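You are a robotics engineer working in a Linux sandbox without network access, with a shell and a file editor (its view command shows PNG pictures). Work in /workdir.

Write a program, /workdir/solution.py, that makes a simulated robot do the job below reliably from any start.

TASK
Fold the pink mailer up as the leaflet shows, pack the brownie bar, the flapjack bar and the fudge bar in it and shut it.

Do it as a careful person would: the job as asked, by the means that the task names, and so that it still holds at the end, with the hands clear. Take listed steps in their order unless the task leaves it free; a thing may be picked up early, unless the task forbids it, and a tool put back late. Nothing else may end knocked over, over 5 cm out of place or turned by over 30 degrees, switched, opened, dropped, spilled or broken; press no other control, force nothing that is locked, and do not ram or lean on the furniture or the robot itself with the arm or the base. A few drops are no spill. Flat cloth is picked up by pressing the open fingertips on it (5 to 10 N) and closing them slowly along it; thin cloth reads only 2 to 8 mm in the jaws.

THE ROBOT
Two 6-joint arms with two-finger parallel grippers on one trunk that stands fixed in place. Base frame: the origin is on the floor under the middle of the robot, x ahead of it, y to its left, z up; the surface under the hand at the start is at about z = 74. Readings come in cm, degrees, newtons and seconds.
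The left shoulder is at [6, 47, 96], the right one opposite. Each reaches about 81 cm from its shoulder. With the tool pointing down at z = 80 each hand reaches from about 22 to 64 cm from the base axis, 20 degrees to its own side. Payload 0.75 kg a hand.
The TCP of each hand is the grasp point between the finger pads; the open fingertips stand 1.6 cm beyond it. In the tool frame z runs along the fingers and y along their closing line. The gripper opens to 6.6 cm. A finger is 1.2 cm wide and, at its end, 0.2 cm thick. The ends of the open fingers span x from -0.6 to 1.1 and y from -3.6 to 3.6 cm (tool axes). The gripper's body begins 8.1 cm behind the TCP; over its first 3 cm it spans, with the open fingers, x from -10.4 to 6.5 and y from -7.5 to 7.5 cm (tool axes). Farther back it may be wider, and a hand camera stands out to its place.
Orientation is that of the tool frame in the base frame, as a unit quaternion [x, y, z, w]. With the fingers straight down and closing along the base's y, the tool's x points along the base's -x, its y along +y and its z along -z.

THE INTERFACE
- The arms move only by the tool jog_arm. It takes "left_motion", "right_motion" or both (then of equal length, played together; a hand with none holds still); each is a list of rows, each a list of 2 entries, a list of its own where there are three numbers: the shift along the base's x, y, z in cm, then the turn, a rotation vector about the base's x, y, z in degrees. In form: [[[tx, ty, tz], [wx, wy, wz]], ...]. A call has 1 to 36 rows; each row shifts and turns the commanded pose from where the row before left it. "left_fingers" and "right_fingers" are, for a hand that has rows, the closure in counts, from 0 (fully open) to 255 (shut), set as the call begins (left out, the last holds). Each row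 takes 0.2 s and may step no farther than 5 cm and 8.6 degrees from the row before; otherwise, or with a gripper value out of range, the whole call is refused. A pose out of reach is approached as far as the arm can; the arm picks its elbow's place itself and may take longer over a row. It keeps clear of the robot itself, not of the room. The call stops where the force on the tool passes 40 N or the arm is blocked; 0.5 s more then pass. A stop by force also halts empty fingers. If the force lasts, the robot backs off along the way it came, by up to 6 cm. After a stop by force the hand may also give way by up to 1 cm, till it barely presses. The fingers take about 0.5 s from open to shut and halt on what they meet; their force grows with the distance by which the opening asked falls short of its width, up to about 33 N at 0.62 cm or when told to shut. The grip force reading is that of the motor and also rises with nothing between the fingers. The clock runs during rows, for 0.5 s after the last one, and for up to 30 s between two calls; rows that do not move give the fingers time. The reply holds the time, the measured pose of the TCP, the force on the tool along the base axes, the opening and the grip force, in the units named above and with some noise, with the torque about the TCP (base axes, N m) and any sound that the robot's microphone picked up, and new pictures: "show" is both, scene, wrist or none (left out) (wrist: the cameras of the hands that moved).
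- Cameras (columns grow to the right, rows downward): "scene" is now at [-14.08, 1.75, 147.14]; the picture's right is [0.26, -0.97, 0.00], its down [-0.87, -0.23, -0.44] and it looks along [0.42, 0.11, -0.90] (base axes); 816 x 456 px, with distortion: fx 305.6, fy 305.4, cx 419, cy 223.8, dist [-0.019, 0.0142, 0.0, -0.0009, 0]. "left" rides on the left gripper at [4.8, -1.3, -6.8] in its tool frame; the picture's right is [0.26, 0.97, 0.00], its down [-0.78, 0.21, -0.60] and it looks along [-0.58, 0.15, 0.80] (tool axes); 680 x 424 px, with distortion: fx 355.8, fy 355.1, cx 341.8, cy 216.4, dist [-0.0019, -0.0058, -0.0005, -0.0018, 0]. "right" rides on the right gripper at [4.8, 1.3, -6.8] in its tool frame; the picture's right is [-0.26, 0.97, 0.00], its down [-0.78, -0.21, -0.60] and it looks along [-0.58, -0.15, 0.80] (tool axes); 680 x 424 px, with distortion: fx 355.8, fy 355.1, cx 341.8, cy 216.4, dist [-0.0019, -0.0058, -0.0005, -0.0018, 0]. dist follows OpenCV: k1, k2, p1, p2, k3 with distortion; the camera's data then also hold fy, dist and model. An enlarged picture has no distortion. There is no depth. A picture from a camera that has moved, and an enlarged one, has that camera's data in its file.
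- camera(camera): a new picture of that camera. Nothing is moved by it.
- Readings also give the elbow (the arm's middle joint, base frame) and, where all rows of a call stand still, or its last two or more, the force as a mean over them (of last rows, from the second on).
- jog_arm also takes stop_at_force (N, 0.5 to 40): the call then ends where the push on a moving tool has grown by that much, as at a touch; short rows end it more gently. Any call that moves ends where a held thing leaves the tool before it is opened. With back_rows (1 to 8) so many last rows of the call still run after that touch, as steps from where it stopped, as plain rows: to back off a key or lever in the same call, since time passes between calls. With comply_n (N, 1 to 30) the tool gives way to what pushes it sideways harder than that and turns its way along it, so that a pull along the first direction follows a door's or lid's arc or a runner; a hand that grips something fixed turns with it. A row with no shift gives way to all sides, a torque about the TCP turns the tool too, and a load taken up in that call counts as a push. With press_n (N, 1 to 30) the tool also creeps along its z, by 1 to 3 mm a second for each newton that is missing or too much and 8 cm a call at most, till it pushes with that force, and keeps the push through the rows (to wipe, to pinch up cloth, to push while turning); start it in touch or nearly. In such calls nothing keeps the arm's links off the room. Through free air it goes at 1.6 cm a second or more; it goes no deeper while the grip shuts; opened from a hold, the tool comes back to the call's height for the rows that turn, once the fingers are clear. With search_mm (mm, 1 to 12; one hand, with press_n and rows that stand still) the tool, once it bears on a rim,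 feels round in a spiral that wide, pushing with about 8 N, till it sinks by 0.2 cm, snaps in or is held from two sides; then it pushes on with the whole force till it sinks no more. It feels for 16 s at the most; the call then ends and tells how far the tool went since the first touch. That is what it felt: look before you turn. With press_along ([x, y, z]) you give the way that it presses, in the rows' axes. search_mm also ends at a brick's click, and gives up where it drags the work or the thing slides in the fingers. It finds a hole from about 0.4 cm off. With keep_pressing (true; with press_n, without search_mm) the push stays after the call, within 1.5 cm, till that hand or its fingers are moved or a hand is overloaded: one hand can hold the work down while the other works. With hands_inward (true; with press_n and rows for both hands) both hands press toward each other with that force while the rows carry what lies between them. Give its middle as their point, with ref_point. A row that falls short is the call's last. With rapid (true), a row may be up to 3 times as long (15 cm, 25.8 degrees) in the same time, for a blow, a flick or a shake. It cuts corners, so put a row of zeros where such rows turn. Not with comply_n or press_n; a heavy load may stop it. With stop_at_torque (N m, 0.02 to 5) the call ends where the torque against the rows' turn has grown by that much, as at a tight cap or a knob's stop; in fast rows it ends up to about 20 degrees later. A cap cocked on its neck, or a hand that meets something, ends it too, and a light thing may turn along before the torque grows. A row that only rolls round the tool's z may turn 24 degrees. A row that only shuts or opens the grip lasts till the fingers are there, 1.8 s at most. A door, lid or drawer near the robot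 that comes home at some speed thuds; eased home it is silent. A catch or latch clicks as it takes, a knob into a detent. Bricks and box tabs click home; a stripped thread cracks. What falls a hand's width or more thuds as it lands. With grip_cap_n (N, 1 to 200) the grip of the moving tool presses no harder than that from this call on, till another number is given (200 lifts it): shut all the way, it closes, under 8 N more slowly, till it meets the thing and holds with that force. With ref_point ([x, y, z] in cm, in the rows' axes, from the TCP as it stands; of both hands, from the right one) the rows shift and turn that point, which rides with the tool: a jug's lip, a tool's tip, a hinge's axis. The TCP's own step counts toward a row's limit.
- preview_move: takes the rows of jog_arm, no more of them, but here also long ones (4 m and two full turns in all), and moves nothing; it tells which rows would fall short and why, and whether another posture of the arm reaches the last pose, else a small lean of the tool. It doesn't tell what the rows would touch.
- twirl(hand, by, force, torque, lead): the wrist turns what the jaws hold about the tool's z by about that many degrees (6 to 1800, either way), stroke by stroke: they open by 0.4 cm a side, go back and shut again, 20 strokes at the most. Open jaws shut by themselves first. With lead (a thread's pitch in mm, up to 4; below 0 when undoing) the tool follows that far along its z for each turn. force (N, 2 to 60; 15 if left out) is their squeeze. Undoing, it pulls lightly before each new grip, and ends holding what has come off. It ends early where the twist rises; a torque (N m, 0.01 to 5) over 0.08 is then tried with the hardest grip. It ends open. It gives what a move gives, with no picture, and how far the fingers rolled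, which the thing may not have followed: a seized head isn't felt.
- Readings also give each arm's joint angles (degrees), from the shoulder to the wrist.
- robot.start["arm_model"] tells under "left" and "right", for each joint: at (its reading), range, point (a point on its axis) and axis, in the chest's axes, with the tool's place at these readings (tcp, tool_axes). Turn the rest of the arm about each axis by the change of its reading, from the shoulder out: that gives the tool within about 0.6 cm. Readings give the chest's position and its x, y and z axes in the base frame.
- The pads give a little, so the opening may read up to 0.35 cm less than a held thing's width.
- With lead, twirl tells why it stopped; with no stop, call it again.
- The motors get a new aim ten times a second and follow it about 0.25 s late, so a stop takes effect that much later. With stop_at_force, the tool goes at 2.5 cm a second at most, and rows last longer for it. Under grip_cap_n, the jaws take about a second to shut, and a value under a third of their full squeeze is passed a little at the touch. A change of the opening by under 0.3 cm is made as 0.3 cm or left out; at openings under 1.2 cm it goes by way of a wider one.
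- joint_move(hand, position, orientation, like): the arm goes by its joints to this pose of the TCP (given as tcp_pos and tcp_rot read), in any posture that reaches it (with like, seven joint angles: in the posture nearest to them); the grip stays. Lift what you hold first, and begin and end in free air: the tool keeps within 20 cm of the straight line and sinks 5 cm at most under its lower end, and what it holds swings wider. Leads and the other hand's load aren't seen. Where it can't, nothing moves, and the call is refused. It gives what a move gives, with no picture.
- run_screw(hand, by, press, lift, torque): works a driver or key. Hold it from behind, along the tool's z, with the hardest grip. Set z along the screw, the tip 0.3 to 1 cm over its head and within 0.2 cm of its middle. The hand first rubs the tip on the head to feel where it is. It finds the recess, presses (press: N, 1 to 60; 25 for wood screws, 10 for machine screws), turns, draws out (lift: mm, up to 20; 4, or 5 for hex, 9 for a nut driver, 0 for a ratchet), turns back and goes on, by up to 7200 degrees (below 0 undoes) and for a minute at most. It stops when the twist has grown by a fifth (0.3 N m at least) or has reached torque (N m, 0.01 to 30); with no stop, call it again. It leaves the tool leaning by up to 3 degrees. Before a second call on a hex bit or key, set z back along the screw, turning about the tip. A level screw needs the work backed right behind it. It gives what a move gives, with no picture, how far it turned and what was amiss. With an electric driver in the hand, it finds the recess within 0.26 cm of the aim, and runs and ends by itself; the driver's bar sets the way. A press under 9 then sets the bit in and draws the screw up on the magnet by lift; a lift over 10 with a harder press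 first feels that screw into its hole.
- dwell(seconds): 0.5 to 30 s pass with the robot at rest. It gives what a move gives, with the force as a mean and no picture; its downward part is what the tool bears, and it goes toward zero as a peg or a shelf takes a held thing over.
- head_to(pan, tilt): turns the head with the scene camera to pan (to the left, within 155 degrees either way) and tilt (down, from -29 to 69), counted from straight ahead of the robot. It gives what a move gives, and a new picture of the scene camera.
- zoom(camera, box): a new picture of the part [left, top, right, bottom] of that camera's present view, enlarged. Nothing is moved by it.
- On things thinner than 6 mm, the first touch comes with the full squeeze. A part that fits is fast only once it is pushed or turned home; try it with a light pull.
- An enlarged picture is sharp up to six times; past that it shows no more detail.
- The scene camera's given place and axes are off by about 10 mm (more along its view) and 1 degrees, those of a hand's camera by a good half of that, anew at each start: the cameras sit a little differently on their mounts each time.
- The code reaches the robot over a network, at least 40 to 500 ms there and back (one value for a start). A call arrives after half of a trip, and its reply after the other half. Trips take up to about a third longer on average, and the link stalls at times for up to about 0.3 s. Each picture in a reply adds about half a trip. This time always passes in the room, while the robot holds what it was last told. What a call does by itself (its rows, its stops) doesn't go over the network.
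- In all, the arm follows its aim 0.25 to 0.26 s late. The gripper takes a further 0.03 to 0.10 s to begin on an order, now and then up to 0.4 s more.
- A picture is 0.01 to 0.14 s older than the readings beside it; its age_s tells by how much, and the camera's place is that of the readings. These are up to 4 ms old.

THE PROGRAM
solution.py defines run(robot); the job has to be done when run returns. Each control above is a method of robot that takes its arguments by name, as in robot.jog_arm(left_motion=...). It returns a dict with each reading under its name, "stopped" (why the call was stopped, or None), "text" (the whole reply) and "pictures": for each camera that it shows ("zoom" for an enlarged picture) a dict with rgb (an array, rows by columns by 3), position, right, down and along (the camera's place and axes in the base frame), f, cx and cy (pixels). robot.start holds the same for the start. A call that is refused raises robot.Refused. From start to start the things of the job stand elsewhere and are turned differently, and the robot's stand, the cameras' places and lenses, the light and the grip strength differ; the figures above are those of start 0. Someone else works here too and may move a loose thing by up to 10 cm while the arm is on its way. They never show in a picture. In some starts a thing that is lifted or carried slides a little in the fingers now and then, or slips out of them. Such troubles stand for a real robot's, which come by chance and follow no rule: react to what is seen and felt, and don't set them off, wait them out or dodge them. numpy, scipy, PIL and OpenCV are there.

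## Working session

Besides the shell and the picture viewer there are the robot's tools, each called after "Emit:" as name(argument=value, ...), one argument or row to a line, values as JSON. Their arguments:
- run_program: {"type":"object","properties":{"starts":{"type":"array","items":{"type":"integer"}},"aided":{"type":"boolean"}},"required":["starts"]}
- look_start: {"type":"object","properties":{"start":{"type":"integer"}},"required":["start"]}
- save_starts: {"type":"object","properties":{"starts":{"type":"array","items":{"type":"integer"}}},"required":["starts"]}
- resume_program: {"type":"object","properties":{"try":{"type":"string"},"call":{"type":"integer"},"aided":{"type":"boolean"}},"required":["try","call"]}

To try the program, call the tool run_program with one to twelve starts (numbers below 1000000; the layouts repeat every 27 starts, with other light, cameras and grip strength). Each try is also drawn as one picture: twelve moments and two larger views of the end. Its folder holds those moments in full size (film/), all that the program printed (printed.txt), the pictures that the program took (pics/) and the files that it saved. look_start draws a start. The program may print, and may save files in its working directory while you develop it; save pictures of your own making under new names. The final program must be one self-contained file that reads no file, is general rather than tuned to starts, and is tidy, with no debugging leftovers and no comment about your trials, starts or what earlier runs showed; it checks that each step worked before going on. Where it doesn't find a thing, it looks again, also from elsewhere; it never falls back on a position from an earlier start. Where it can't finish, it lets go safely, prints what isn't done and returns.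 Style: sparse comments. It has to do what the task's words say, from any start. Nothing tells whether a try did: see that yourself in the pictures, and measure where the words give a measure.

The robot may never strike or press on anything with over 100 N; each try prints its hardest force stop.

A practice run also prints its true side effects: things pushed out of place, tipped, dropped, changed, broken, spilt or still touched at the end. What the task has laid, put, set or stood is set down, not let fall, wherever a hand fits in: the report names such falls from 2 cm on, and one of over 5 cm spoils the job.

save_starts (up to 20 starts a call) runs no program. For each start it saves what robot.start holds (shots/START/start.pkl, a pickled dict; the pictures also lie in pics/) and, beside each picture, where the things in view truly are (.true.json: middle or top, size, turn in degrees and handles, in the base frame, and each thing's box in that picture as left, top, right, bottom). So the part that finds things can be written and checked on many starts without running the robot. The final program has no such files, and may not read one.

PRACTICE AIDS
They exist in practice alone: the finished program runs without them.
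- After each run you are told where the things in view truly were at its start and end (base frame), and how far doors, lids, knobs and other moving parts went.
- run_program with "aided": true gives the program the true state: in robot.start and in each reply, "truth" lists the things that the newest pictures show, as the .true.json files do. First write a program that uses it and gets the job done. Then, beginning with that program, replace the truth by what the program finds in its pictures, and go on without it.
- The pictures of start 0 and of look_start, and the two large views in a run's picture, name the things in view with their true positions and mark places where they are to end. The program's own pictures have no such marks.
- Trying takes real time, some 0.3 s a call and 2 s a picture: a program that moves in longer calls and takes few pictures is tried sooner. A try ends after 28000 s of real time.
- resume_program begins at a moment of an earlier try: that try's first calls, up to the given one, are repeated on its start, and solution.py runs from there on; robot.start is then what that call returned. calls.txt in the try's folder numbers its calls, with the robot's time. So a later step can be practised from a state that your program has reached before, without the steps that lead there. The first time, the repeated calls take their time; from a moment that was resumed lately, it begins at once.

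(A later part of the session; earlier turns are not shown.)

View /tmp/m.png

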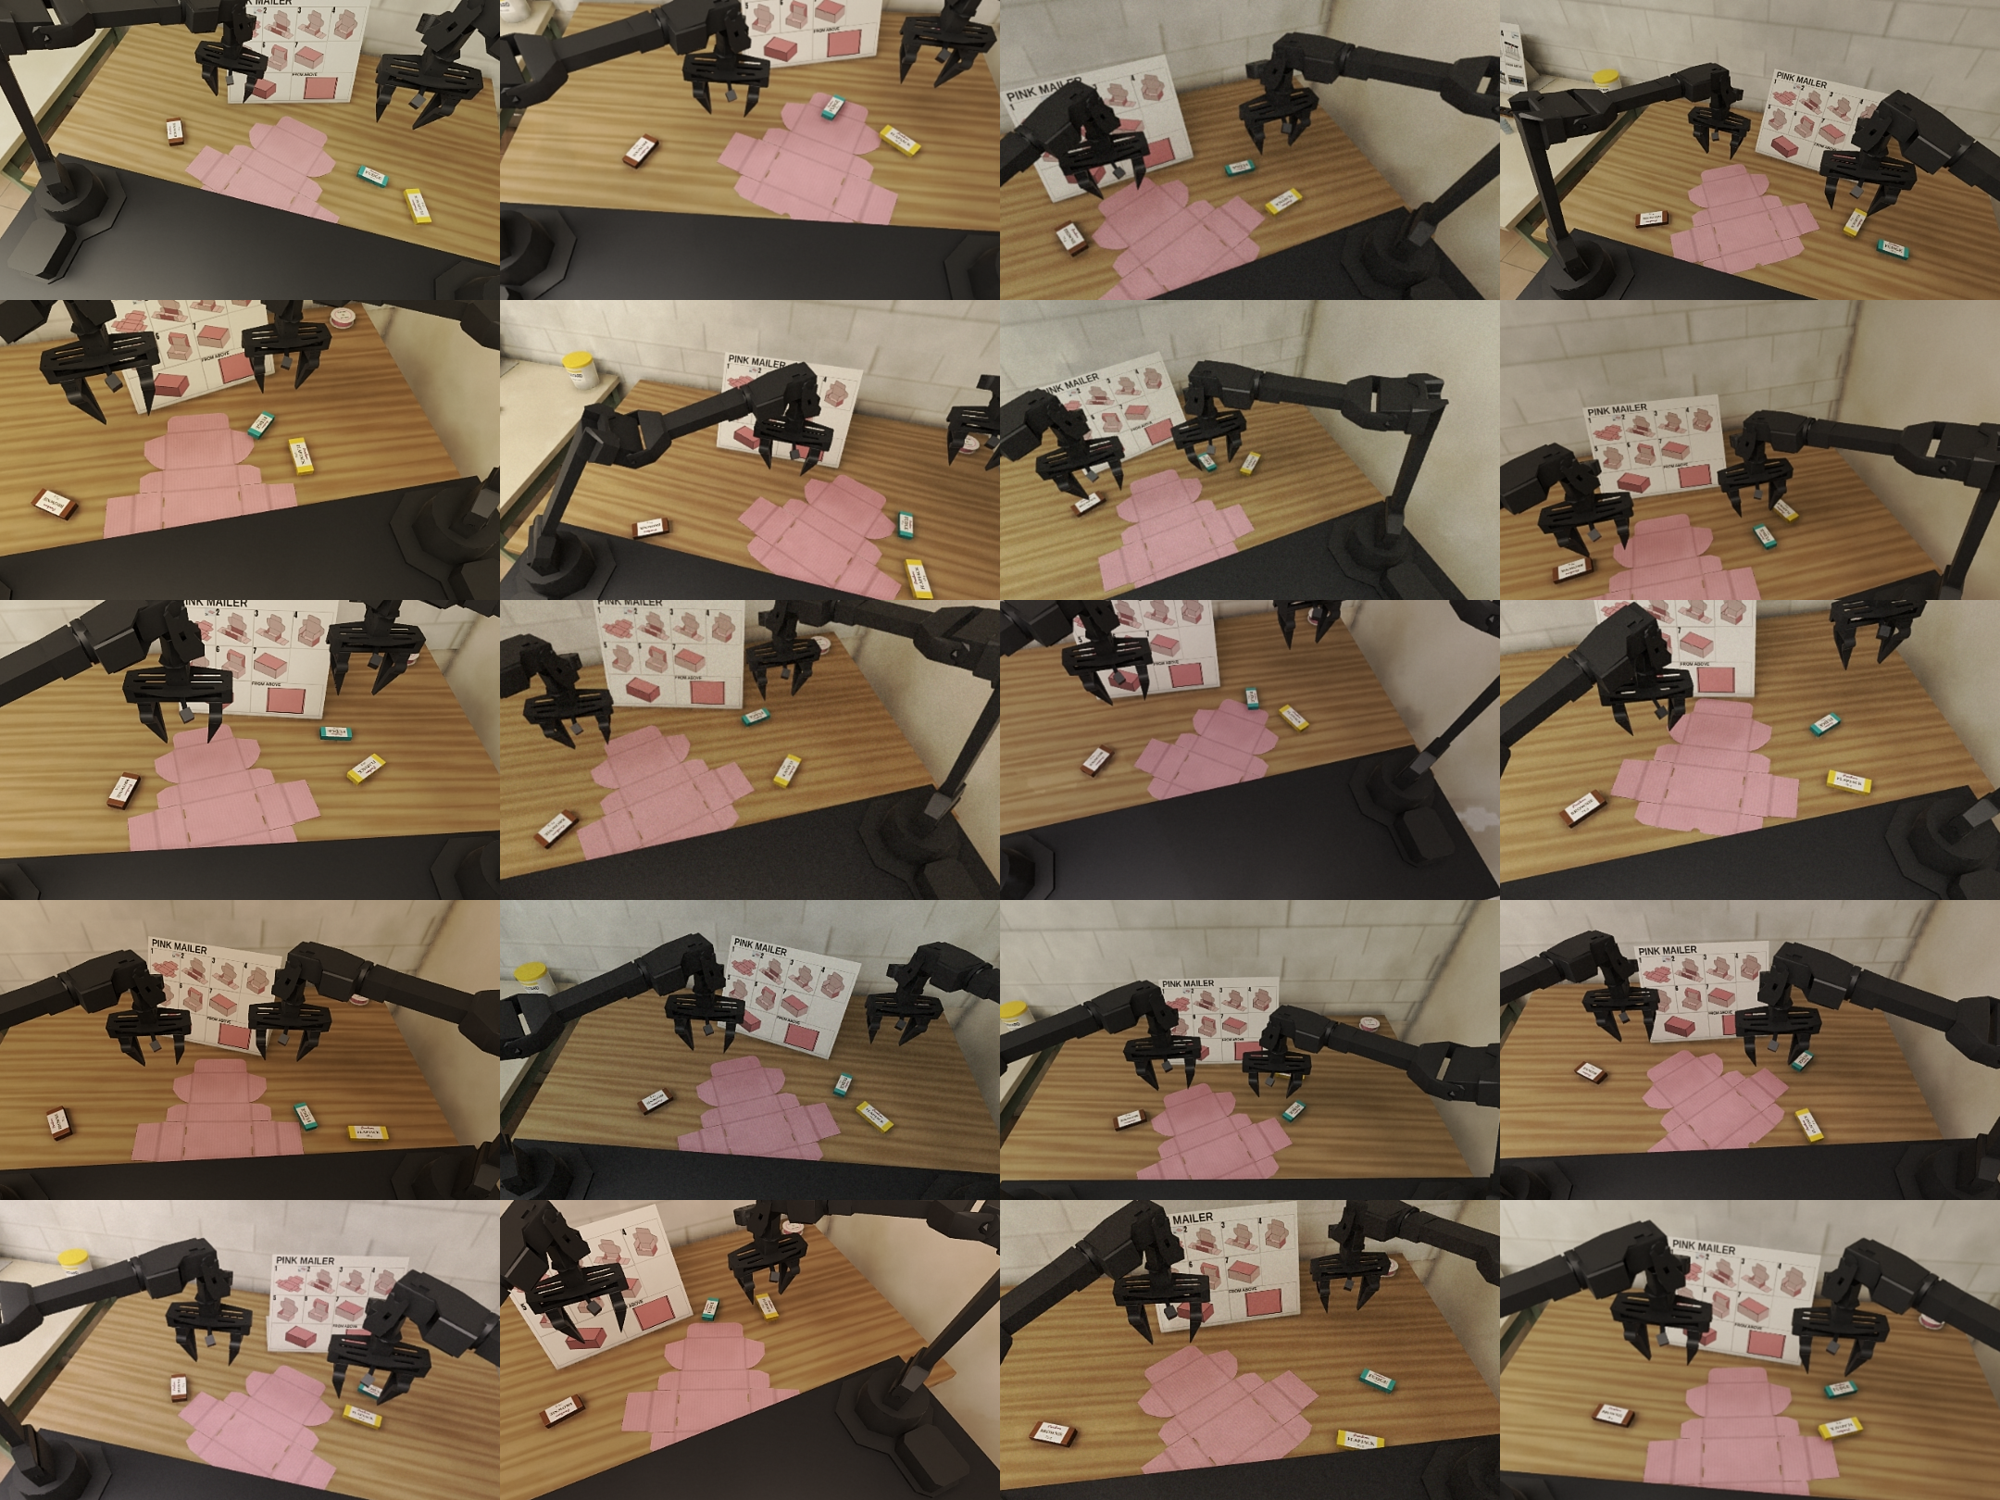

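```bash
cd /workdir; cat > solution.py <<'E'
import numpy as np
from PIL import Image
def run(robot):
    rows=lambda d,n:[[[x/n for x in d],[0,0,0]]]*n
    r=robot.jog_arm(left_motion=rows([0,22,5],8),right_motion=rows([0,-22,0],8))
    print(r['text'])
    r=robot.head_to(pan=0,tilt=45)
    print(r['text'])
    r=robot.zoom(camera='scene',box=[330,130,500,260])
    print(r['text'])
E
python3 -c "
import json
for c in ['left','right']:
  for t in json.load(open(f'shots/3/pics/000_{c}.true.json'))['things']: print(t)
for t in json.load(open(f'shots/11/pics/000_scene.true.json'))['things']: print(t)
"
```

```text
{'name': 'pink mailer', 'centre': [36.8, 16.3, 74.1], 'size': [19.1, 12.2, 0.2], 'yaw': -56.0, 'tilt': 0, 'foot_top_z': [74.0, 74.2], 'box': [126, -4, 272, 53]}
{'name': 'brownie bar', 'centre': [31.9, 46.1, 74.9], 'size': [10.0, 4.5, 1.8], 'yaw': 117.0, 'tilt': 0, 'foot_top_z': [74.0, 75.8]}
{'name': 'pink mailer inside', 'top': [37.1, 16.5, 74.2], 'size': [15.2, 9.6], 'yaw': -56.0}
{'name': 'flapjack bar', 'centre': [50.1, -15.9, 74.8], 'size': [10.5, 4.0, 1.7], 'yaw': 162.0, 'tilt': 0, 'foot_top_z': [74.0, 75.7]}
{'name': 'fudge bar', 'centre': [43.4, -27.1, 74.8], 'size': [8.5, 3.5, 1.7], 'yaw': -95.0, 'tilt': 0, 'foot_top_z': [74.0, 75.7]}
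{'name': 'pink mailer back wall', 'centre': [44.5, 21.5, 74.1], 'moves': 'turns', 'axis': [0.56, -0.83, 0.0], 'pivot': [41.8, 19.7, 74.1], 'now': -0.0, 'shut_open': [90.0, 0.0], 'box': [165, -4, 406, 121]}
{'name': 'pink mailer left back ear', 'centre': [37.6, 31.4, 74.1], 'handles': [[36.0, 33.0, 74.1]], 'moves': 'turns', 'axis': [0.83, 0.56, 0.0], 'pivot': [39.3, 29.3, 74.1], 'now': 0.0, 'shut_open': [90.0, 0.0], 'box': [395, -4, 455, 32]}
{'name': 'pink mailer lid', 'centre': [52.1, 26.7, 74.1], 'moves': 'turns', 'axis': [0.56, -0.83, 0.0], 'pivot': [47.1, 23.3, 74.1], 'now': -0.0, 'shut_open': [90.0, 0.0], 'box': [216, 36, 434, 216]}
{'name': 'pink mailer left lid wing', 'centre': [46.0, 36.0, 74.1], 'handles': [[45.7, 38.7, 74.1]], 'moves': 'turns', 'axis': [0.83, 0.56, 0.0], 'pivot': [47.1, 33.9, 74.1], 'now': 0.0, 'shut_open': [90.0, 0.0], 'box': [399, 36, 486, 154]}
{'name': 'pink mailer left outer wall', 'centre': [29.6, 26.9, 74.1], 'moves': 'turns', 'axis': [0.83, 0.56, 0.0], 'pivot': [31.4, 24.2, 74.1], 'now': 0.0, 'shut_open': [90.0, 0.0]}
{'name': 'pink mailer left wall top', 'centre': [27.7, 29.8, 74.1], 'moves': 'turns', 'axis': [0.83, 0.56, 0.0], 'pivot': [27.8, 29.5, 74.1], 'now': 0.0, 'shut_open': [90.0, 0.0]}
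{'name': 'pink mailer right back ear', 'centre': [51.1, 11.4, 74.1], 'handles': [[52.0, 9.4, 74.1]], 'moves': 'turns', 'axis': [-0.83, -0.56, 0.0], 'pivot': [49.8, 13.8, 74.1], 'now': 0.0, 'shut_open': [90.0, 0.0], 'box': [116, 54, 209, 130]}
{'name': 'pink mailer tuck flap', 'centre': [59.4, 31.6, 74.1], 'handles': [[61.2, 32.8, 74.1]], 'moves': 'turns', 'axis': [0.56, -0.83, 0.0], 'pivot': [57.0, 30.0, 74.1], 'now': -0.0, 'shut_open': [90.0, 0.0], 'box': [282, 160, 439, 246]}
{'name': 'pink mailer right lid wing', 'centre': [58.5, 17.5, 74.1], 'handles': [[60.9, 16.2, 74.1]], 'moves': 'turns', 'axis': [-0.83, -0.56, 0.0], 'pivot': [56.9, 19.4, 74.1], 'now': 0.0, 'shut_open': [90.0, 0.0], 'box': [207, 120, 277, 216]}
{'name': 'pink mailer left inner wall', 'centre': [25.8, 32.6, 74.1], 'handles': [[24.5, 34.5, 74.1]], 'moves': 'turns', 'axis': [0.83, 0.56, 0.0], 'pivot': [27.6, 29.9, 74.1], 'now': 0.0, 'shut_open': [90.0, 0.0]}
{'name': 'pink mailer right outer wall', 'centre': [43.9, 5.7, 74.1], 'moves': 'turns', 'axis': [-0.83, -0.56, 0.0], 'pivot': [42.1, 8.4, 74.1], 'now': 0.0, 'shut_open': [90.0, 0.0], 'box': [34, -4, 164, 85]}
{'name': 'pink mailer', 'centre': [36.8, 16.3, 74.1], 'size': [19.1, 12.2, 0.2], 'yaw': -56.0, 'tilt': 0, 'foot_top_z': [74.0, 74.2], 'box': [474, -3, 691, 156]}
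{'name': 'brownie bar', 'centre': [31.9, 46.1, 74.9], 'size': [10.0, 4.5, 1.8], 'yaw': 117.0, 'tilt': 0, 'foot_top_z': [74.0, 75.8]}
{'name': 'pink mailer inside', 'top': [37.1, 16.5, 74.2], 'size': [15.2, 9.6], 'yaw': -56.0}
{'name': 'flapjack bar', 'centre': [50.1, -15.9, 74.8], 'size': [10.5, 4.0, 1.7], 'yaw': 162.0, 'tilt': 0, 'foot_top_z': [74.0, 75.7], 'box': [307, 186, 340, 256]}
{'name': 'fudge bar', 'centre': [43.4, -27.1, 74.8], 'size': [8.5, 3.5, 1.7], 'yaw': -95.0, 'tilt': 0, 'foot_top_z': [74.0, 75.7], 'box': [190, 180, 262, 211]}
{'name': 'pink mailer back wall', 'centre': [44.5, 21.5, 74.1], 'moves': 'turns', 'axis': [0.56, -0.83, 0.0], 'pivot': [41.8, 19.7, 74.1], 'now': -0.0, 'shut_open': [90.0, 0.0], 'box': [544, 48, 692, 167]}
{'name': 'pink mailer left back ear', 'centre': [37.6, 31.4, 74.1], 'handles': [[36.0, 33.0, 74.1]], 'moves': 'turns', 'axis': [0.83, 0.56, 0.0], 'pivot': [39.3, 29.3, 74.1], 'now': 0.0, 'shut_open': [90.0, 0.0]}
{'name': 'pink mailer lid', 'centre': [52.1, 26.7, 74.1], 'moves': 'turns', 'axis': [0.56, -0.83, 0.0], 'pivot': [47.1, 23.3, 74.1], 'now': -0.0, 'shut_open': [90.0, 0.0], 'box': [601, 106, 692, 186]}
{'name': 'pink mailer left lid wing', 'centre': [46.0, 36.0, 74.1], 'handles': [[45.7, 38.7, 74.1]], 'moves': 'turns', 'axis': [0.83, 0.56, 0.0], 'pivot': [47.1, 33.9, 74.1], 'now': 0.0, 'shut_open': [90.0, 0.0]}
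{'name': 'pink mailer left outer wall', 'centre': [29.6, 26.9, 74.1], 'moves': 'turns', 'axis': [0.83, 0.56, 0.0], 'pivot': [31.4, 24.2, 74.1], 'now': 0.0, 'shut_open': [90.0, 0.0]}
{'name': 'pink mailer left wall top', 'centre': [27.7, 29.8, 74.1], 'moves': 'turns', 'axis': [0.83, 0.56, 0.0], 'pivot': [27.8, 29.5, 74.1], 'now': 0.0, 'shut_open': [90.0, 0.0]}
{'name': 'pink mailer right back ear', 'centre': [51.1, 11.4, 74.1], 'handles': [[52.0, 9.4, 74.1]], 'moves': 'turns', 'axis': [-0.83, -0.56, 0.0], 'pivot': [49.8, 13.8, 74.1], 'now': 0.0, 'shut_open': [90.0, 0.0]}
{'name': 'pink mailer tuck flap', 'centre': [59.4, 31.6, 74.1], 'handles': [[61.2, 32.8, 74.1]], 'moves': 'turns', 'axis': [0.56, -0.83, 0.0], 'pivot': [57.0, 30.0, 74.1], 'now': -0.0, 'shut_open': [90.0, 0.0]}
{'name': 'pink mailer right lid wing', 'centre': [58.5, 17.5, 74.1], 'handles': [[60.9, 16.2, 74.1]], 'moves': 'turns', 'axis': [-0.83, -0.56, 0.0], 'pivot': [56.9, 19.4, 74.1], 'now': 0.0, 'shut_open': [90.0, 0.0]}
{'name': 'pink mailer left inner wall', 'centre': [25.8, 32.6, 74.1], 'handles': [[24.5, 34.5, 74.1]], 'moves': 'turns', 'axis': [0.83, 0.56, 0.0], 'pivot': [27.6, 29.9, 74.1], 'now': 0.0, 'shut_open': [90.0, 0.0]}
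{'name': 'pink mailer right outer wall', 'centre': [43.9, 5.7, 74.1], 'moves': 'turns', 'axis': [-0.83, -0.56, 0.0], 'pivot': [42.1, 8.4, 74.1], 'now': 0.0, 'shut_open': [90.0, 0.0], 'box': [429, 94, 523, 151]}
{'name': 'pink mailer', 'centre': [36.3, -4.7, 74.1], 'size': [19.1, 12.2, 0.2], 'yaw': -111.0, 'tilt': 0, 'foot_top_z': [74.0, 74.2], 'box': [335, 176, 427, 230]}
{'name': 'brownie bar', 'centre': [36.4, 24.6, 74.9], 'size': [10.0, 4.5, 1.8], 'yaw': -60.0, 'tilt': 0, 'foot_top_z': [74.0, 75.8], 'box': [224, 204, 276, 247]}
{'name': 'pink mailer inside', 'top': [36.7, -4.8, 74.2], 'size': [15.2, 9.6], 'yaw': -111.0}
{'name': 'flapjack bar', 'centre': [29.1, -39.4, 74.8], 'size': [10.5, 4.0, 1.7], 'yaw': -120.0, 'tilt': 0, 'foot_top_z': [74.0, 75.7], 'box': [512, 183, 561, 211]}
{'name': 'fudge bar', 'centre': [48.6, -40.4, 74.8], 'size': [8.5, 3.5, 1.7], 'yaw': 114.0, 'tilt': 0, 'foot_top_z': [74.0, 75.7], 'box': [494, 121, 528, 148]}
{'name': 'pink mailer left outer wall', 'centre': [40.9, 7.3, 74.1], 'moves': 'turns', 'axis': [0.93, -0.36, 0.0], 'pivot': [39.7, 4.3, 74.1], 'now': 0.0, 'shut_open': [90.0, 0.0], 'box': [307, 173, 348, 220]}
{'name': 'pink mailer left front ear', 'centre': [32.1, 9.9, 74.1], 'handles': [[33.3, 11.8, 74.1]], 'moves': 'turns', 'axis': [0.93, -0.36, 0.0], 'pivot': [30.9, 7.4, 74.1], 'now': -0.0, 'shut_open': [90.0, 0.0], 'box': [305, 218, 335, 245]}
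{'name': 'pink mailer left wall top', 'centre': [42.2, 10.5, 74.1], 'moves': 'turns', 'axis': [0.93, -0.36, 0.0], 'pivot': [42.1, 10.2, 74.1], 'now': 0.0, 'shut_open': [90.0, 0.0], 'box': [305, 174, 321, 216]}
{'name': 'pink mailer front wall', 'centre': [27.6, -1.3, 74.1], 'moves': 'turns', 'axis': [0.36, 0.93, 0.0], 'pivot': [30.6, -2.5, 74.1], 'now': 0.0, 'shut_open': [90.0, 0.0], 'box': [329, 220, 419, 255]}
{'name': 'pink mailer left inner wall', 'centre': [43.4, 13.6, 74.1], 'handles': [[44.3, 15.8, 74.1]], 'moves': 'turns', 'axis': [0.93, -0.36, 0.0], 'pivot': [42.2, 10.7, 74.1], 'now': 0.0, 'shut_open': [90.0, 0.0], 'box': [279, 172, 319, 216]}
{'name': 'pink mailer left back ear', 'centre': [49.2, 3.3, 74.1], 'handles': [[49.6, 5.4, 74.1]], 'moves': 'turns', 'axis': [0.93, -0.36, 0.0], 'pivot': [48.4, 0.6, 74.1], 'now': 0.0, 'shut_open': [90.0, 0.0], 'box': [326, 156, 354, 176]}
{'name': 'pink mailer back wall', 'centre': [45.0, -8.0, 74.1], 'moves': 'turns', 'axis': [-0.36, -0.93, 0.0], 'pivot': [42.0, -6.9, 74.1], 'now': -0.0, 'shut_open': [90.0, 0.0], 'box': [348, 156, 430, 186]}
{'name': 'pink mailer right front ear', 'centre': [23.4, -12.6, 74.1], 'handles': [[23.0, -14.8, 74.1]], 'moves': 'turns', 'axis': [-0.93, 0.36, 0.0], 'pivot': [24.2, -10.0, 74.1], 'now': -0.0, 'shut_open': [90.0, 0.0], 'box': [415, 231, 444, 252]}
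{'name': 'pink mailer right outer wall', 'centre': [31.6, -16.6, 74.1], 'moves': 'turns', 'axis': [-0.93, 0.36, 0.0], 'pivot': [32.8, -13.6, 74.1], 'now': 0.0, 'shut_open': [90.0, 0.0], 'box': [420, 186, 455, 235]}
{'name': 'pink mailer left lid wing', 'centre': [57.7, -1.0, 74.1], 'handles': [[59.8, 0.7, 74.1]], 'moves': 'turns', 'axis': [0.93, -0.36, 0.0], 'pivot': [56.6, -3.2, 74.1], 'now': 0.0, 'shut_open': [90.0, 0.0], 'box': [340, 122, 367, 156]}
{'name': 'pink mailer lid', 'centre': [53.5, -11.4, 74.1], 'moves': 'turns', 'axis': [-0.36, -0.93, 0.0], 'pivot': [47.9, -9.2, 74.1], 'now': -0.0, 'shut_open': [90.0, 0.0], 'box': [357, 121, 433, 164]}
```

Emit:
run_program(
  starts=[19],
  aided=true,
)

```text
start 19: the program ran to its end; ended at 3 s after 3 calls; force stops 0; side effects: none; picture: runs/002_start19/film.png
truly, at the start (base frame, cm): pink mailer middle [30.0, 3.8, 74.1], turned -83.0 degrees; brownie bar middle [39.4, 37.9, 74.9], turned -100.0 degrees; pink mailer inside top [30.4, 3.9, 74.2], turned -83.0 degrees; flapjack bar middle [40.5, -20.6, 75.0], turned 111.0 degrees; fudge bar middle [53.7, -21.9, 74.8], turned -69.0 degrees; pink mailer right wall top middle [32.0, -12.3, 74.1], turned to -0.0 degrees (shut 90.0, open 0.0); pink mailer right outer wall middle [31.6, -8.9, 74.1], turned to -0.0 degrees (shut 90.0, open 0.0); pink mailer right inner wall middle [32.4, -15.7, 74.1], turned to -0.0 degrees (shut 90.0, open 0.0); pink mailer right back ear middle [40.6, -7.1, 74.1], turned to 0.0 degrees (shut 90.0, open 0.0); pink mailer right front ear middle [22.4, -9.2, 74.1], turned to -0.0 degrees (shut 90.0, open 0.0); pink mailer left outer wall middle [28.5, 16.5, 74.1], turned to -0.0 degrees (shut 90.0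, open 0.0); pink mailer left wall top middle [28.1, 19.9, 74.1], turned to -0.0 degrees (shut 90.0, open 0.0); pink mailer left back ear middle [37.7, 16.9, 74.1], turned to 0.0 degrees (shut 90.0, open 0.0); pink mailer left inner wall middle [27.7, 23.3, 74.1], turned to -0.0 degrees (shut 90.0, open 0.0); pink mailer back wall middle [39.3, 4.9, 74.1], turned to 0.0 degrees (shut 90.0, open 0.0); pink mailer left front ear middle [19.5, 14.7, 74.1], turned to -0.0 degrees (shut 90.0, open 0.0)
truly, at the end (base frame, cm): pink mailer middle [30.0, 3.8, 74.1], turned -83.0 degrees; brownie bar middle [39.4, 37.9, 74.9], turned -100.0 degrees; pink mailer inside top [30.4, 3.9, 74.2], turned -83.0 degrees; flapjack bar middle [40.5, -20.6, 75.0], turned 111.0 degrees; fudge bar middle [53.7, -21.9, 74.8], turned -69.0 degrees; pink mailer right inner wall middle [32.4, -15.7, 74.1], turned to -0.0 degrees (shut 90.0, open 0.0); pink mailer right wall top middle [32.0, -12.3, 74.1], turned to -0.0 degrees (shut 90.0, open 0.0); pink mailer right outer wall middle [31.6, -8.9, 74.1], turned to -0.0 degrees (shut 90.0, open 0.0); pink mailer right front ear middle [22.4, -9.2, 74.1], turned to -0.0 degrees (shut 90.0, open 0.0); pink mailer right back ear middle [40.6, -7.1, 74.1], turned to 0.0 degrees (shut 90.0, open 0.0); pink mailer left inner wall middle [27.7, 23.3, 74.1], turned to -0.0 degrees (shut 90.0, open 0.0); pink mailer left wall top middle [28.1, 19.9, 74.1], turned to -0.0 degrees (shut 90.0, open 0.0); pink mailer left outer wall middle [28.5, 16.5, 74.1], turned to -0.0 degrees (shut 90.0, open 0.0); pink mailer right lid wing middle [49.9, -5.1, 74.1], turned to 0.0 degrees (shut 90.0, open 0.0); pink mailer left back ear middle [37.7, 16.9, 74.1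], turned to 0.0 degrees (shut 90.0, open 0.0)
truly, parts that move: pink mailer right wall top turns from 90 (shut) to 0 (open) degrees: -0 at the start, -0 to -0 on the way, -0 at the end; pink mailer right outer wall turns from 90 (shut) to 0 (open) degrees: -0 at the start, -0 to -0 on the way, -0 at the end; pink mailer right inner wall turns from 90 (shut) to 0 (open) degrees: -0 at the start, -0 to -0 on the way, -0 at the end; pink mailer right back ear turns from 90 (shut) to 0 (open) degrees: 0 at the start, 0 to 0 on the way, 0 at the end; pink mailer right front ear turns from 90 (shut) to 0 (open) degrees: -0 at the start, -0 to -0 on the way, -0 at the end; pink mailer left outer wall turns from 90 (shut) to 0 (open) degrees: -0 at the start, -0 to -0 on the way, -0 at the end; pink mailer left wall top turns from 90 (shut) to 0 (open) degrees: -0 at the start, -0 to -0 on the way, -0 at the end; pink mailer left back ear turns from 90 (shut) to 0 (open) degrees: 0 at the start, 0 to 0 on the way, 0 at the end
time: 2.2
left_tcp_pos: [31.36, 38.72, 111.89]
left_tcp_rot: [0.001, 1.0, 0.002, -0.01]
left_contact_force: [6.7, -2.5, 5.0]
left_torque: [-0.09, -0.09, 0.13]
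left_grip_width: 6.61
left_grip_force: 0.1
left_joint angles: [18.0, -15.8, 0.0, 95.4, 0.2, 101.5, 17.9]
left_elbow: [3.7, 47.69, 126.51]
right_tcp_pos: [33.64, -32.56, 104.4]
right_tcp_rot: [-0.002, 1.0, -0.005, -0.009]
right_contact_force: [7.7, 5.0, 3.5]
right_torque: [-0.01, 0.04, -0.11]
right_grip_width: 6.61
right_grip_force: 0.0
right_joint angles: [27.6, -8.1, 0.0, 102.3, 0.0, 87.0, 27.3]
right_elbow: [7.49, -46.2, 126.5]
left joints allow a turn about the tool's z of: [190.0, -150.0]
right joints allow a turn about the tool's z of: [140.0, -200.0]
chest position: [0.01, 0.01, 95.99]
chest axes: [[1.0, 0.0, 0.0], [0.0, 1.0, 0.0], [0.0, 0.0, 1.0]]
head pan, tilt: [4.9, 52.8]
time: 3.3
left_tcp_pos: [31.32, 38.73, 111.9]
left_tcp_rot: [0.002, 1.0, 0.002, -0.011]
left_contact_force: [5.2, -2.6, 3.4]
left_torque: [-0.08, -0.07, 0.14]
left_grip_width: 6.61
left_grip_force: 0.0
left_joint angles: [18.0, -15.8, 0.0, 95.5, 0.2, 101.6, 17.8]
left_elbow: [3.69, 47.8, 126.52]
right_tcp_pos: [33.6, -32.6, 104.4]
right_tcp_rot: [-0.003, 1.0, -0.005, -0.009]
right_contact_force: [6.5, 4.9, 3.5]
right_torque: [-0.08, 0.05, -0.11]
right_grip_width: 6.61
right_grip_force: 0.1
right_joint angles: [27.6, -8.2, 0.0, 102.4, 0.0, 87.0, 27.2]
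right_elbow: [7.39, -46.3, 126.5]
chest position: [0.01, 0.01, 95.99]
chest axes: [[1.0, 0.0, 0.0], [0.0, 1.0, 0.0], [0.0, 0.0, 1.0]]
head pan, tilt: [0.1, 45.0]
3.47 times; it has an f, cx and cy of its own
```

Emit:
save_starts(
  starts=[20,21,22,23,24,25,26],
)

```text
shots/20: start.pkl, pics/000_scene.true.json, pics/000_right.true.json, pics/000_left.true.json
shots/21: start.pkl, pics/000_scene.true.json, pics/000_right.true.json, pics/000_left.true.json
shots/22: start.pkl, pics/000_scene.true.json, pics/000_right.true.json, pics/000_left.true.json
shots/23: start.pkl, pics/000_scene.true.json, pics/000_right.true.json, pics/000_left.true.json
shots/24: start.pkl, pics/000_scene.true.json, pics/000_right.true.json, pics/000_left.true.json
shots/25: start.pkl, pics/000_scene.true.json, pics/000_right.true.json, pics/000_left.true.json
shots/26: start.pkl, pics/000_scene.true.json, pics/000_right.true.json, pics/000_left.true.json
```

```bash
cd /workdir; ls -R runs | head -50; cat runs/*/calls.txt
```

```text
runs:
002_start19

runs/002_start19:
calls.txt
film
film.png
pics
printed.txt
solution.py

runs/002_start19/film:
00_0s.png
01_0s.png
02_0s.png
03_3s.png
04_3s.png
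05_3s.png
06_3s.png
07_3s.png
08_3s.png
09_3s.png
10_3s.png
11_3s.png

runs/002_start19/pics:
000_left.json
000_left.png
000_right.json
000_right.png
000_scene.json
000_scene.png
002_scene.json
002_scene.png
003_zoom.json
003_zoom.png
1 2.2 s jog_arm
2 3.3 s head_to
3 3.4 s zoom
```

View /workdir/runs/002_start19/film.png

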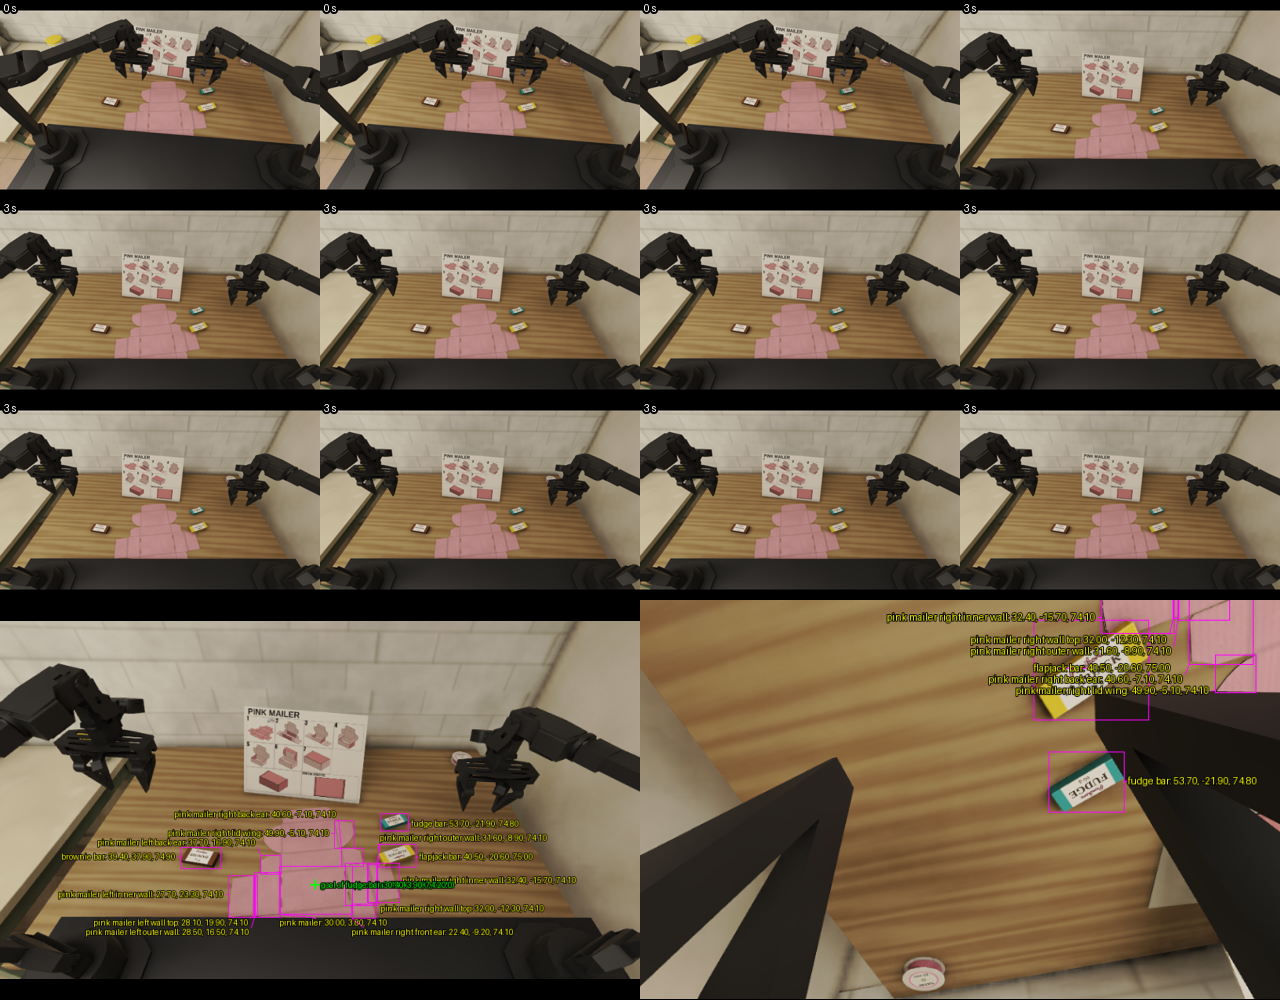

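```bash
cd /workdir; cat > solution.py <<'E'
import numpy as np
from PIL import Image
def run(robot):
    rows=lambda d,n:[[[x/n for x in d],[0,0,0]]]*n
    r=robot.jog_arm(left_motion=rows([0,22,5],8),right_motion=rows([0,-22,0],8))
    r=robot.head_to(pan=0,tilt=45)
    r=robot.zoom(camera='scene',box=[305,105,475,238])
    r=robot.zoom(camera='scene',box=[305,115,395,165])
    r=robot.zoom(camera='scene',box=[385,115,475,175])
    r=robot.zoom(camera='scene',box=[305,150,435,200])
    r=robot.zoom(camera='scene',box=[280,245,520,385])
    print(r['text'])
    print(r.keys())
    print(r['truth'])
E
```

```text
(no output)
```

Emit:
run_program(
  starts=[19],
  aided=true,
)

```text
start 19: the program ran to its end; ended at 4 s after 7 calls; force stops 0; side effects: none; picture: runs/004_start19/film.png
truly, at the start (base frame, cm): pink mailer middle [30.0, 3.8, 74.1], turned -83.0 degrees; brownie bar middle [39.4, 37.9, 74.9], turned -100.0 degrees; pink mailer inside top [30.4, 3.9, 74.2], turned -83.0 degrees; flapjack bar middle [40.5, -20.6, 75.0], turned 111.0 degrees; fudge bar middle [53.7, -21.9, 74.8], turned -69.0 degrees; pink mailer right wall top middle [32.0, -12.3, 74.1], turned to -0.0 degrees (shut 90.0, open 0.0); pink mailer right outer wall middle [31.6, -8.9, 74.1], turned to -0.0 degrees (shut 90.0, open 0.0); pink mailer right inner wall middle [32.4, -15.7, 74.1], turned to -0.0 degrees (shut 90.0, open 0.0); pink mailer right back ear middle [40.6, -7.1, 74.1], turned to 0.0 degrees (shut 90.0, open 0.0); pink mailer right front ear middle [22.4, -9.2, 74.1], turned to -0.0 degrees (shut 90.0, open 0.0); pink mailer left outer wall middle [28.5, 16.5, 74.1], turned to -0.0 degrees (shut 90.0, open 0.0); pink mailer left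 wall top middle [28.1, 19.9, 74.1], turned to -0.0 degrees (shut 90.0, open 0.0); pink mailer left back ear middle [37.7, 16.9, 74.1], turned to 0.0 degrees (shut 90.0, open 0.0); pink mailer left inner wall middle [27.7, 23.3, 74.1], turned to -0.0 degrees (shut 90.0, open 0.0); pink mailer back wall middle [39.3, 4.9, 74.1], turned to 0.0 degrees (shut 90.0, open 0.0); pink mailer left front ear middle [19.5, 14.7, 74.1], turned to -0.0 degrees (shut 90.0, open 0.0)
truly, at the end (base frame, cm): pink mailer middle [30.0, 3.8, 74.1], turned -83.0 degrees; brownie bar middle [39.4, 37.9, 74.9], turned -100.0 degrees; pink mailer inside top [30.4, 3.9, 74.2], turned -83.0 degrees; flapjack bar middle [40.5, -20.6, 75.0], turned 111.0 degrees; fudge bar middle [53.7, -21.9, 74.8], turned -69.0 degrees; pink mailer right inner wall middle [32.4, -15.7, 74.1], turned to -0.0 degrees (shut 90.0, open 0.0); pink mailer right wall top middle [32.0, -12.3, 74.1], turned to -0.0 degrees (shut 90.0, open 0.0); pink mailer right outer wall middle [31.6, -8.9, 74.1], turned to -0.0 degrees (shut 90.0, open 0.0); pink mailer right front ear middle [22.4, -9.2, 74.1], turned to -0.0 degrees (shut 90.0, open 0.0); pink mailer right back ear middle [40.6, -7.1, 74.1], turned to 0.0 degrees (shut 90.0, open 0.0); pink mailer left inner wall middle [27.7, 23.3, 74.1], turned to -0.0 degrees (shut 90.0, open 0.0); pink mailer left wall top middle [28.1, 19.9, 74.1], turned to -0.0 degrees (shut 90.0, open 0.0); pink mailer left outer wall middle [28.5, 16.5, 74.1], turned to -0.0 degrees (shut 90.0, open 0.0); pink mailer right lid wing middle [49.9, -5.1, 74.1], turned to 0.0 degrees (shut 90.0, open 0.0); pink mailer left back ear middle [37.7, 16.9, 74.1], turned to 0.0 degrees (shut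 90.0, open 0.0)
truly, parts that move: pink mailer right wall top turns from 90 (shut) to 0 (open) degrees: -0 at the start, -0 to -0 on the way, -0 at the end; pink mailer right outer wall turns from 90 (shut) to 0 (open) degrees: -0 at the start, -0 to -0 on the way, -0 at the end; pink mailer right inner wall turns from 90 (shut) to 0 (open) degrees: -0 at the start, -0 to -0 on the way, -0 at the end; pink mailer right back ear turns from 90 (shut) to 0 (open) degrees: 0 at the start, 0 to 0 on the way, 0 at the end; pink mailer right front ear turns from 90 (shut) to 0 (open) degrees: -0 at the start, -0 to -0 on the way, -0 at the end; pink mailer left outer wall turns from 90 (shut) to 0 (open) degrees: -0 at the start, -0 to -0 on the way, -0 at the end; pink mailer left wall top turns from 90 (shut) to 0 (open) degrees: -0 at the start, -0 to -0 on the way, -0 at the end; pink mailer left back ear turns from 90 (shut) to 0 (open) degrees: 0 at the start, 0 to 0 on the way, 0 at the end
9, 74.9], 'size': [10.0, 4.5, 1.8], 'yaw': -100.0, 'tilt': 0, 'foot_top_z': [74.0, 75.8]}, {'name': 'pink mailer inside', 'top': [30.4, 3.9, 74.2], 'size': [15.2, 9.6], 'yaw': -83.0}, {'name': 'flapjack bar', 'centre': [40.5, -20.6, 75.0], 'size': [10.5, 4.0, 1.7], 'yaw': 111.0, 'tilt': 1, 'foot_top_z': [74.0, 75.9]}, {'name': 'fudge bar', 'centre': [53.7, -21.9, 74.8], 'size': [8.5, 3.5, 1.7], 'yaw': -69.0, 'tilt': 0, 'foot_top_z': [74.0, 75.7]}, {'name': 'pink mailer right inner wall', 'centre': [32.4, -15.7, 74.1], 'handles': [[32.7, -18.0, 74.1]], 'moves': 'turns', 'axis': [-0.99, -0.12, 0.0], 'pivot': [32.0, -12.5, 74.1], 'now': -0.0, 'shut_open': [90.0, 0.0]}, {'name': 'pink mailer right wall top', 'centre': [32.0, -12.3, 74.1], 'moves': 'turns', 'axis': [-0.99, -0.12, 0.0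], 'pivot': [31.9, -12.0, 74.1], 'now': -0.0, 'shut_open': [90.0, 0.0]}, {'name': 'pink mailer right outer wall', 'centre': [31.6, -8.9, 74.1], 'moves': 'turns', 'axis': [-0.99, -0.12, 0.0], 'pivot': [31.2, -5.7, 74.1], 'now': -0.0, 'shut_open': [90.0, 0.0]}, {'name': 'pink mailer right front ear', 'centre': [22.4, -9.2, 74.1], 'handles': [[23.1, -11.4, 74.1]], 'moves': 'turns', 'axis': [-0.99, -0.12, 0.0], 'pivot': [21.9, -6.6, 74.1], 'now': -0.0, 'shut_open': [90.0, 0.0]}, {'name': 'pink mailer right back ear', 'centre': [40.6, -7.1, 74.1], 'handles': [[40.4, -9.3, 74.1]], 'moves': 'turns', 'axis': [-0.99, -0.12, 0.0], 'pivot': [40.4, -4.3, 74.1], 'now': 0.0, 'shut_open': [90.0, 0.0]}, {'name': 'pink mailer left inner wall', 'centre': [27.7, 23.3, 74.1], 'handles': [[27.4, 25.7, 74.1]], 'moves': 'turns', 'axis': [0.99, 0.12, 0.0], 'pivot': [28.1, 20.2, 74.1], 'now': -0.0, 'shut_open': [90.0, 0.0]}, {'name': 'pink mailer left wall top', 'centre': [28.1, 19.9, 74.1], 'moves': 'turns', 'axis': [0.99, 0.12, 0.0], 'pivot': [28.1, 19.7, 74.1], 'now': -0.0, 'shut_open': [90.0, 0.0]}, {'name': 'pink mailer left outer wall', 'centre': [28.5, 16.5, 74.1], 'moves': 'turns', 'axis': [0.99, 0.12, 0.0], 'pivot': [28.9, 13.3, 74.1], 'now': -0.0, 'shut_open': [90.0, 0.0]}, {'name': 'pink mailer right lid wing', 'centre': [49.9, -5.1, 74.1], 'handles': [[51.4, -7.3, 74.1]], 'moves': 'turns', 'axis': [-0.99, -0.12, 0.0], 'pivot': [49.4, -2.7, 74.1], 'now': 0.0, 'shut_open': [90.0, 0.0]}, {'name': 'pink mailer left back ear', 'centre': [37.7, 16.9, 74.1], 'handles': [[37.0, 19.0, 74.1]], 'moves': 'turns', 'axis': [0.99, 0.12, 0.0], 'pivot': [38.2, 14.2, 74.1], 'now': 0.0, 'shut_open': [90.0, 0.0]}]
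```

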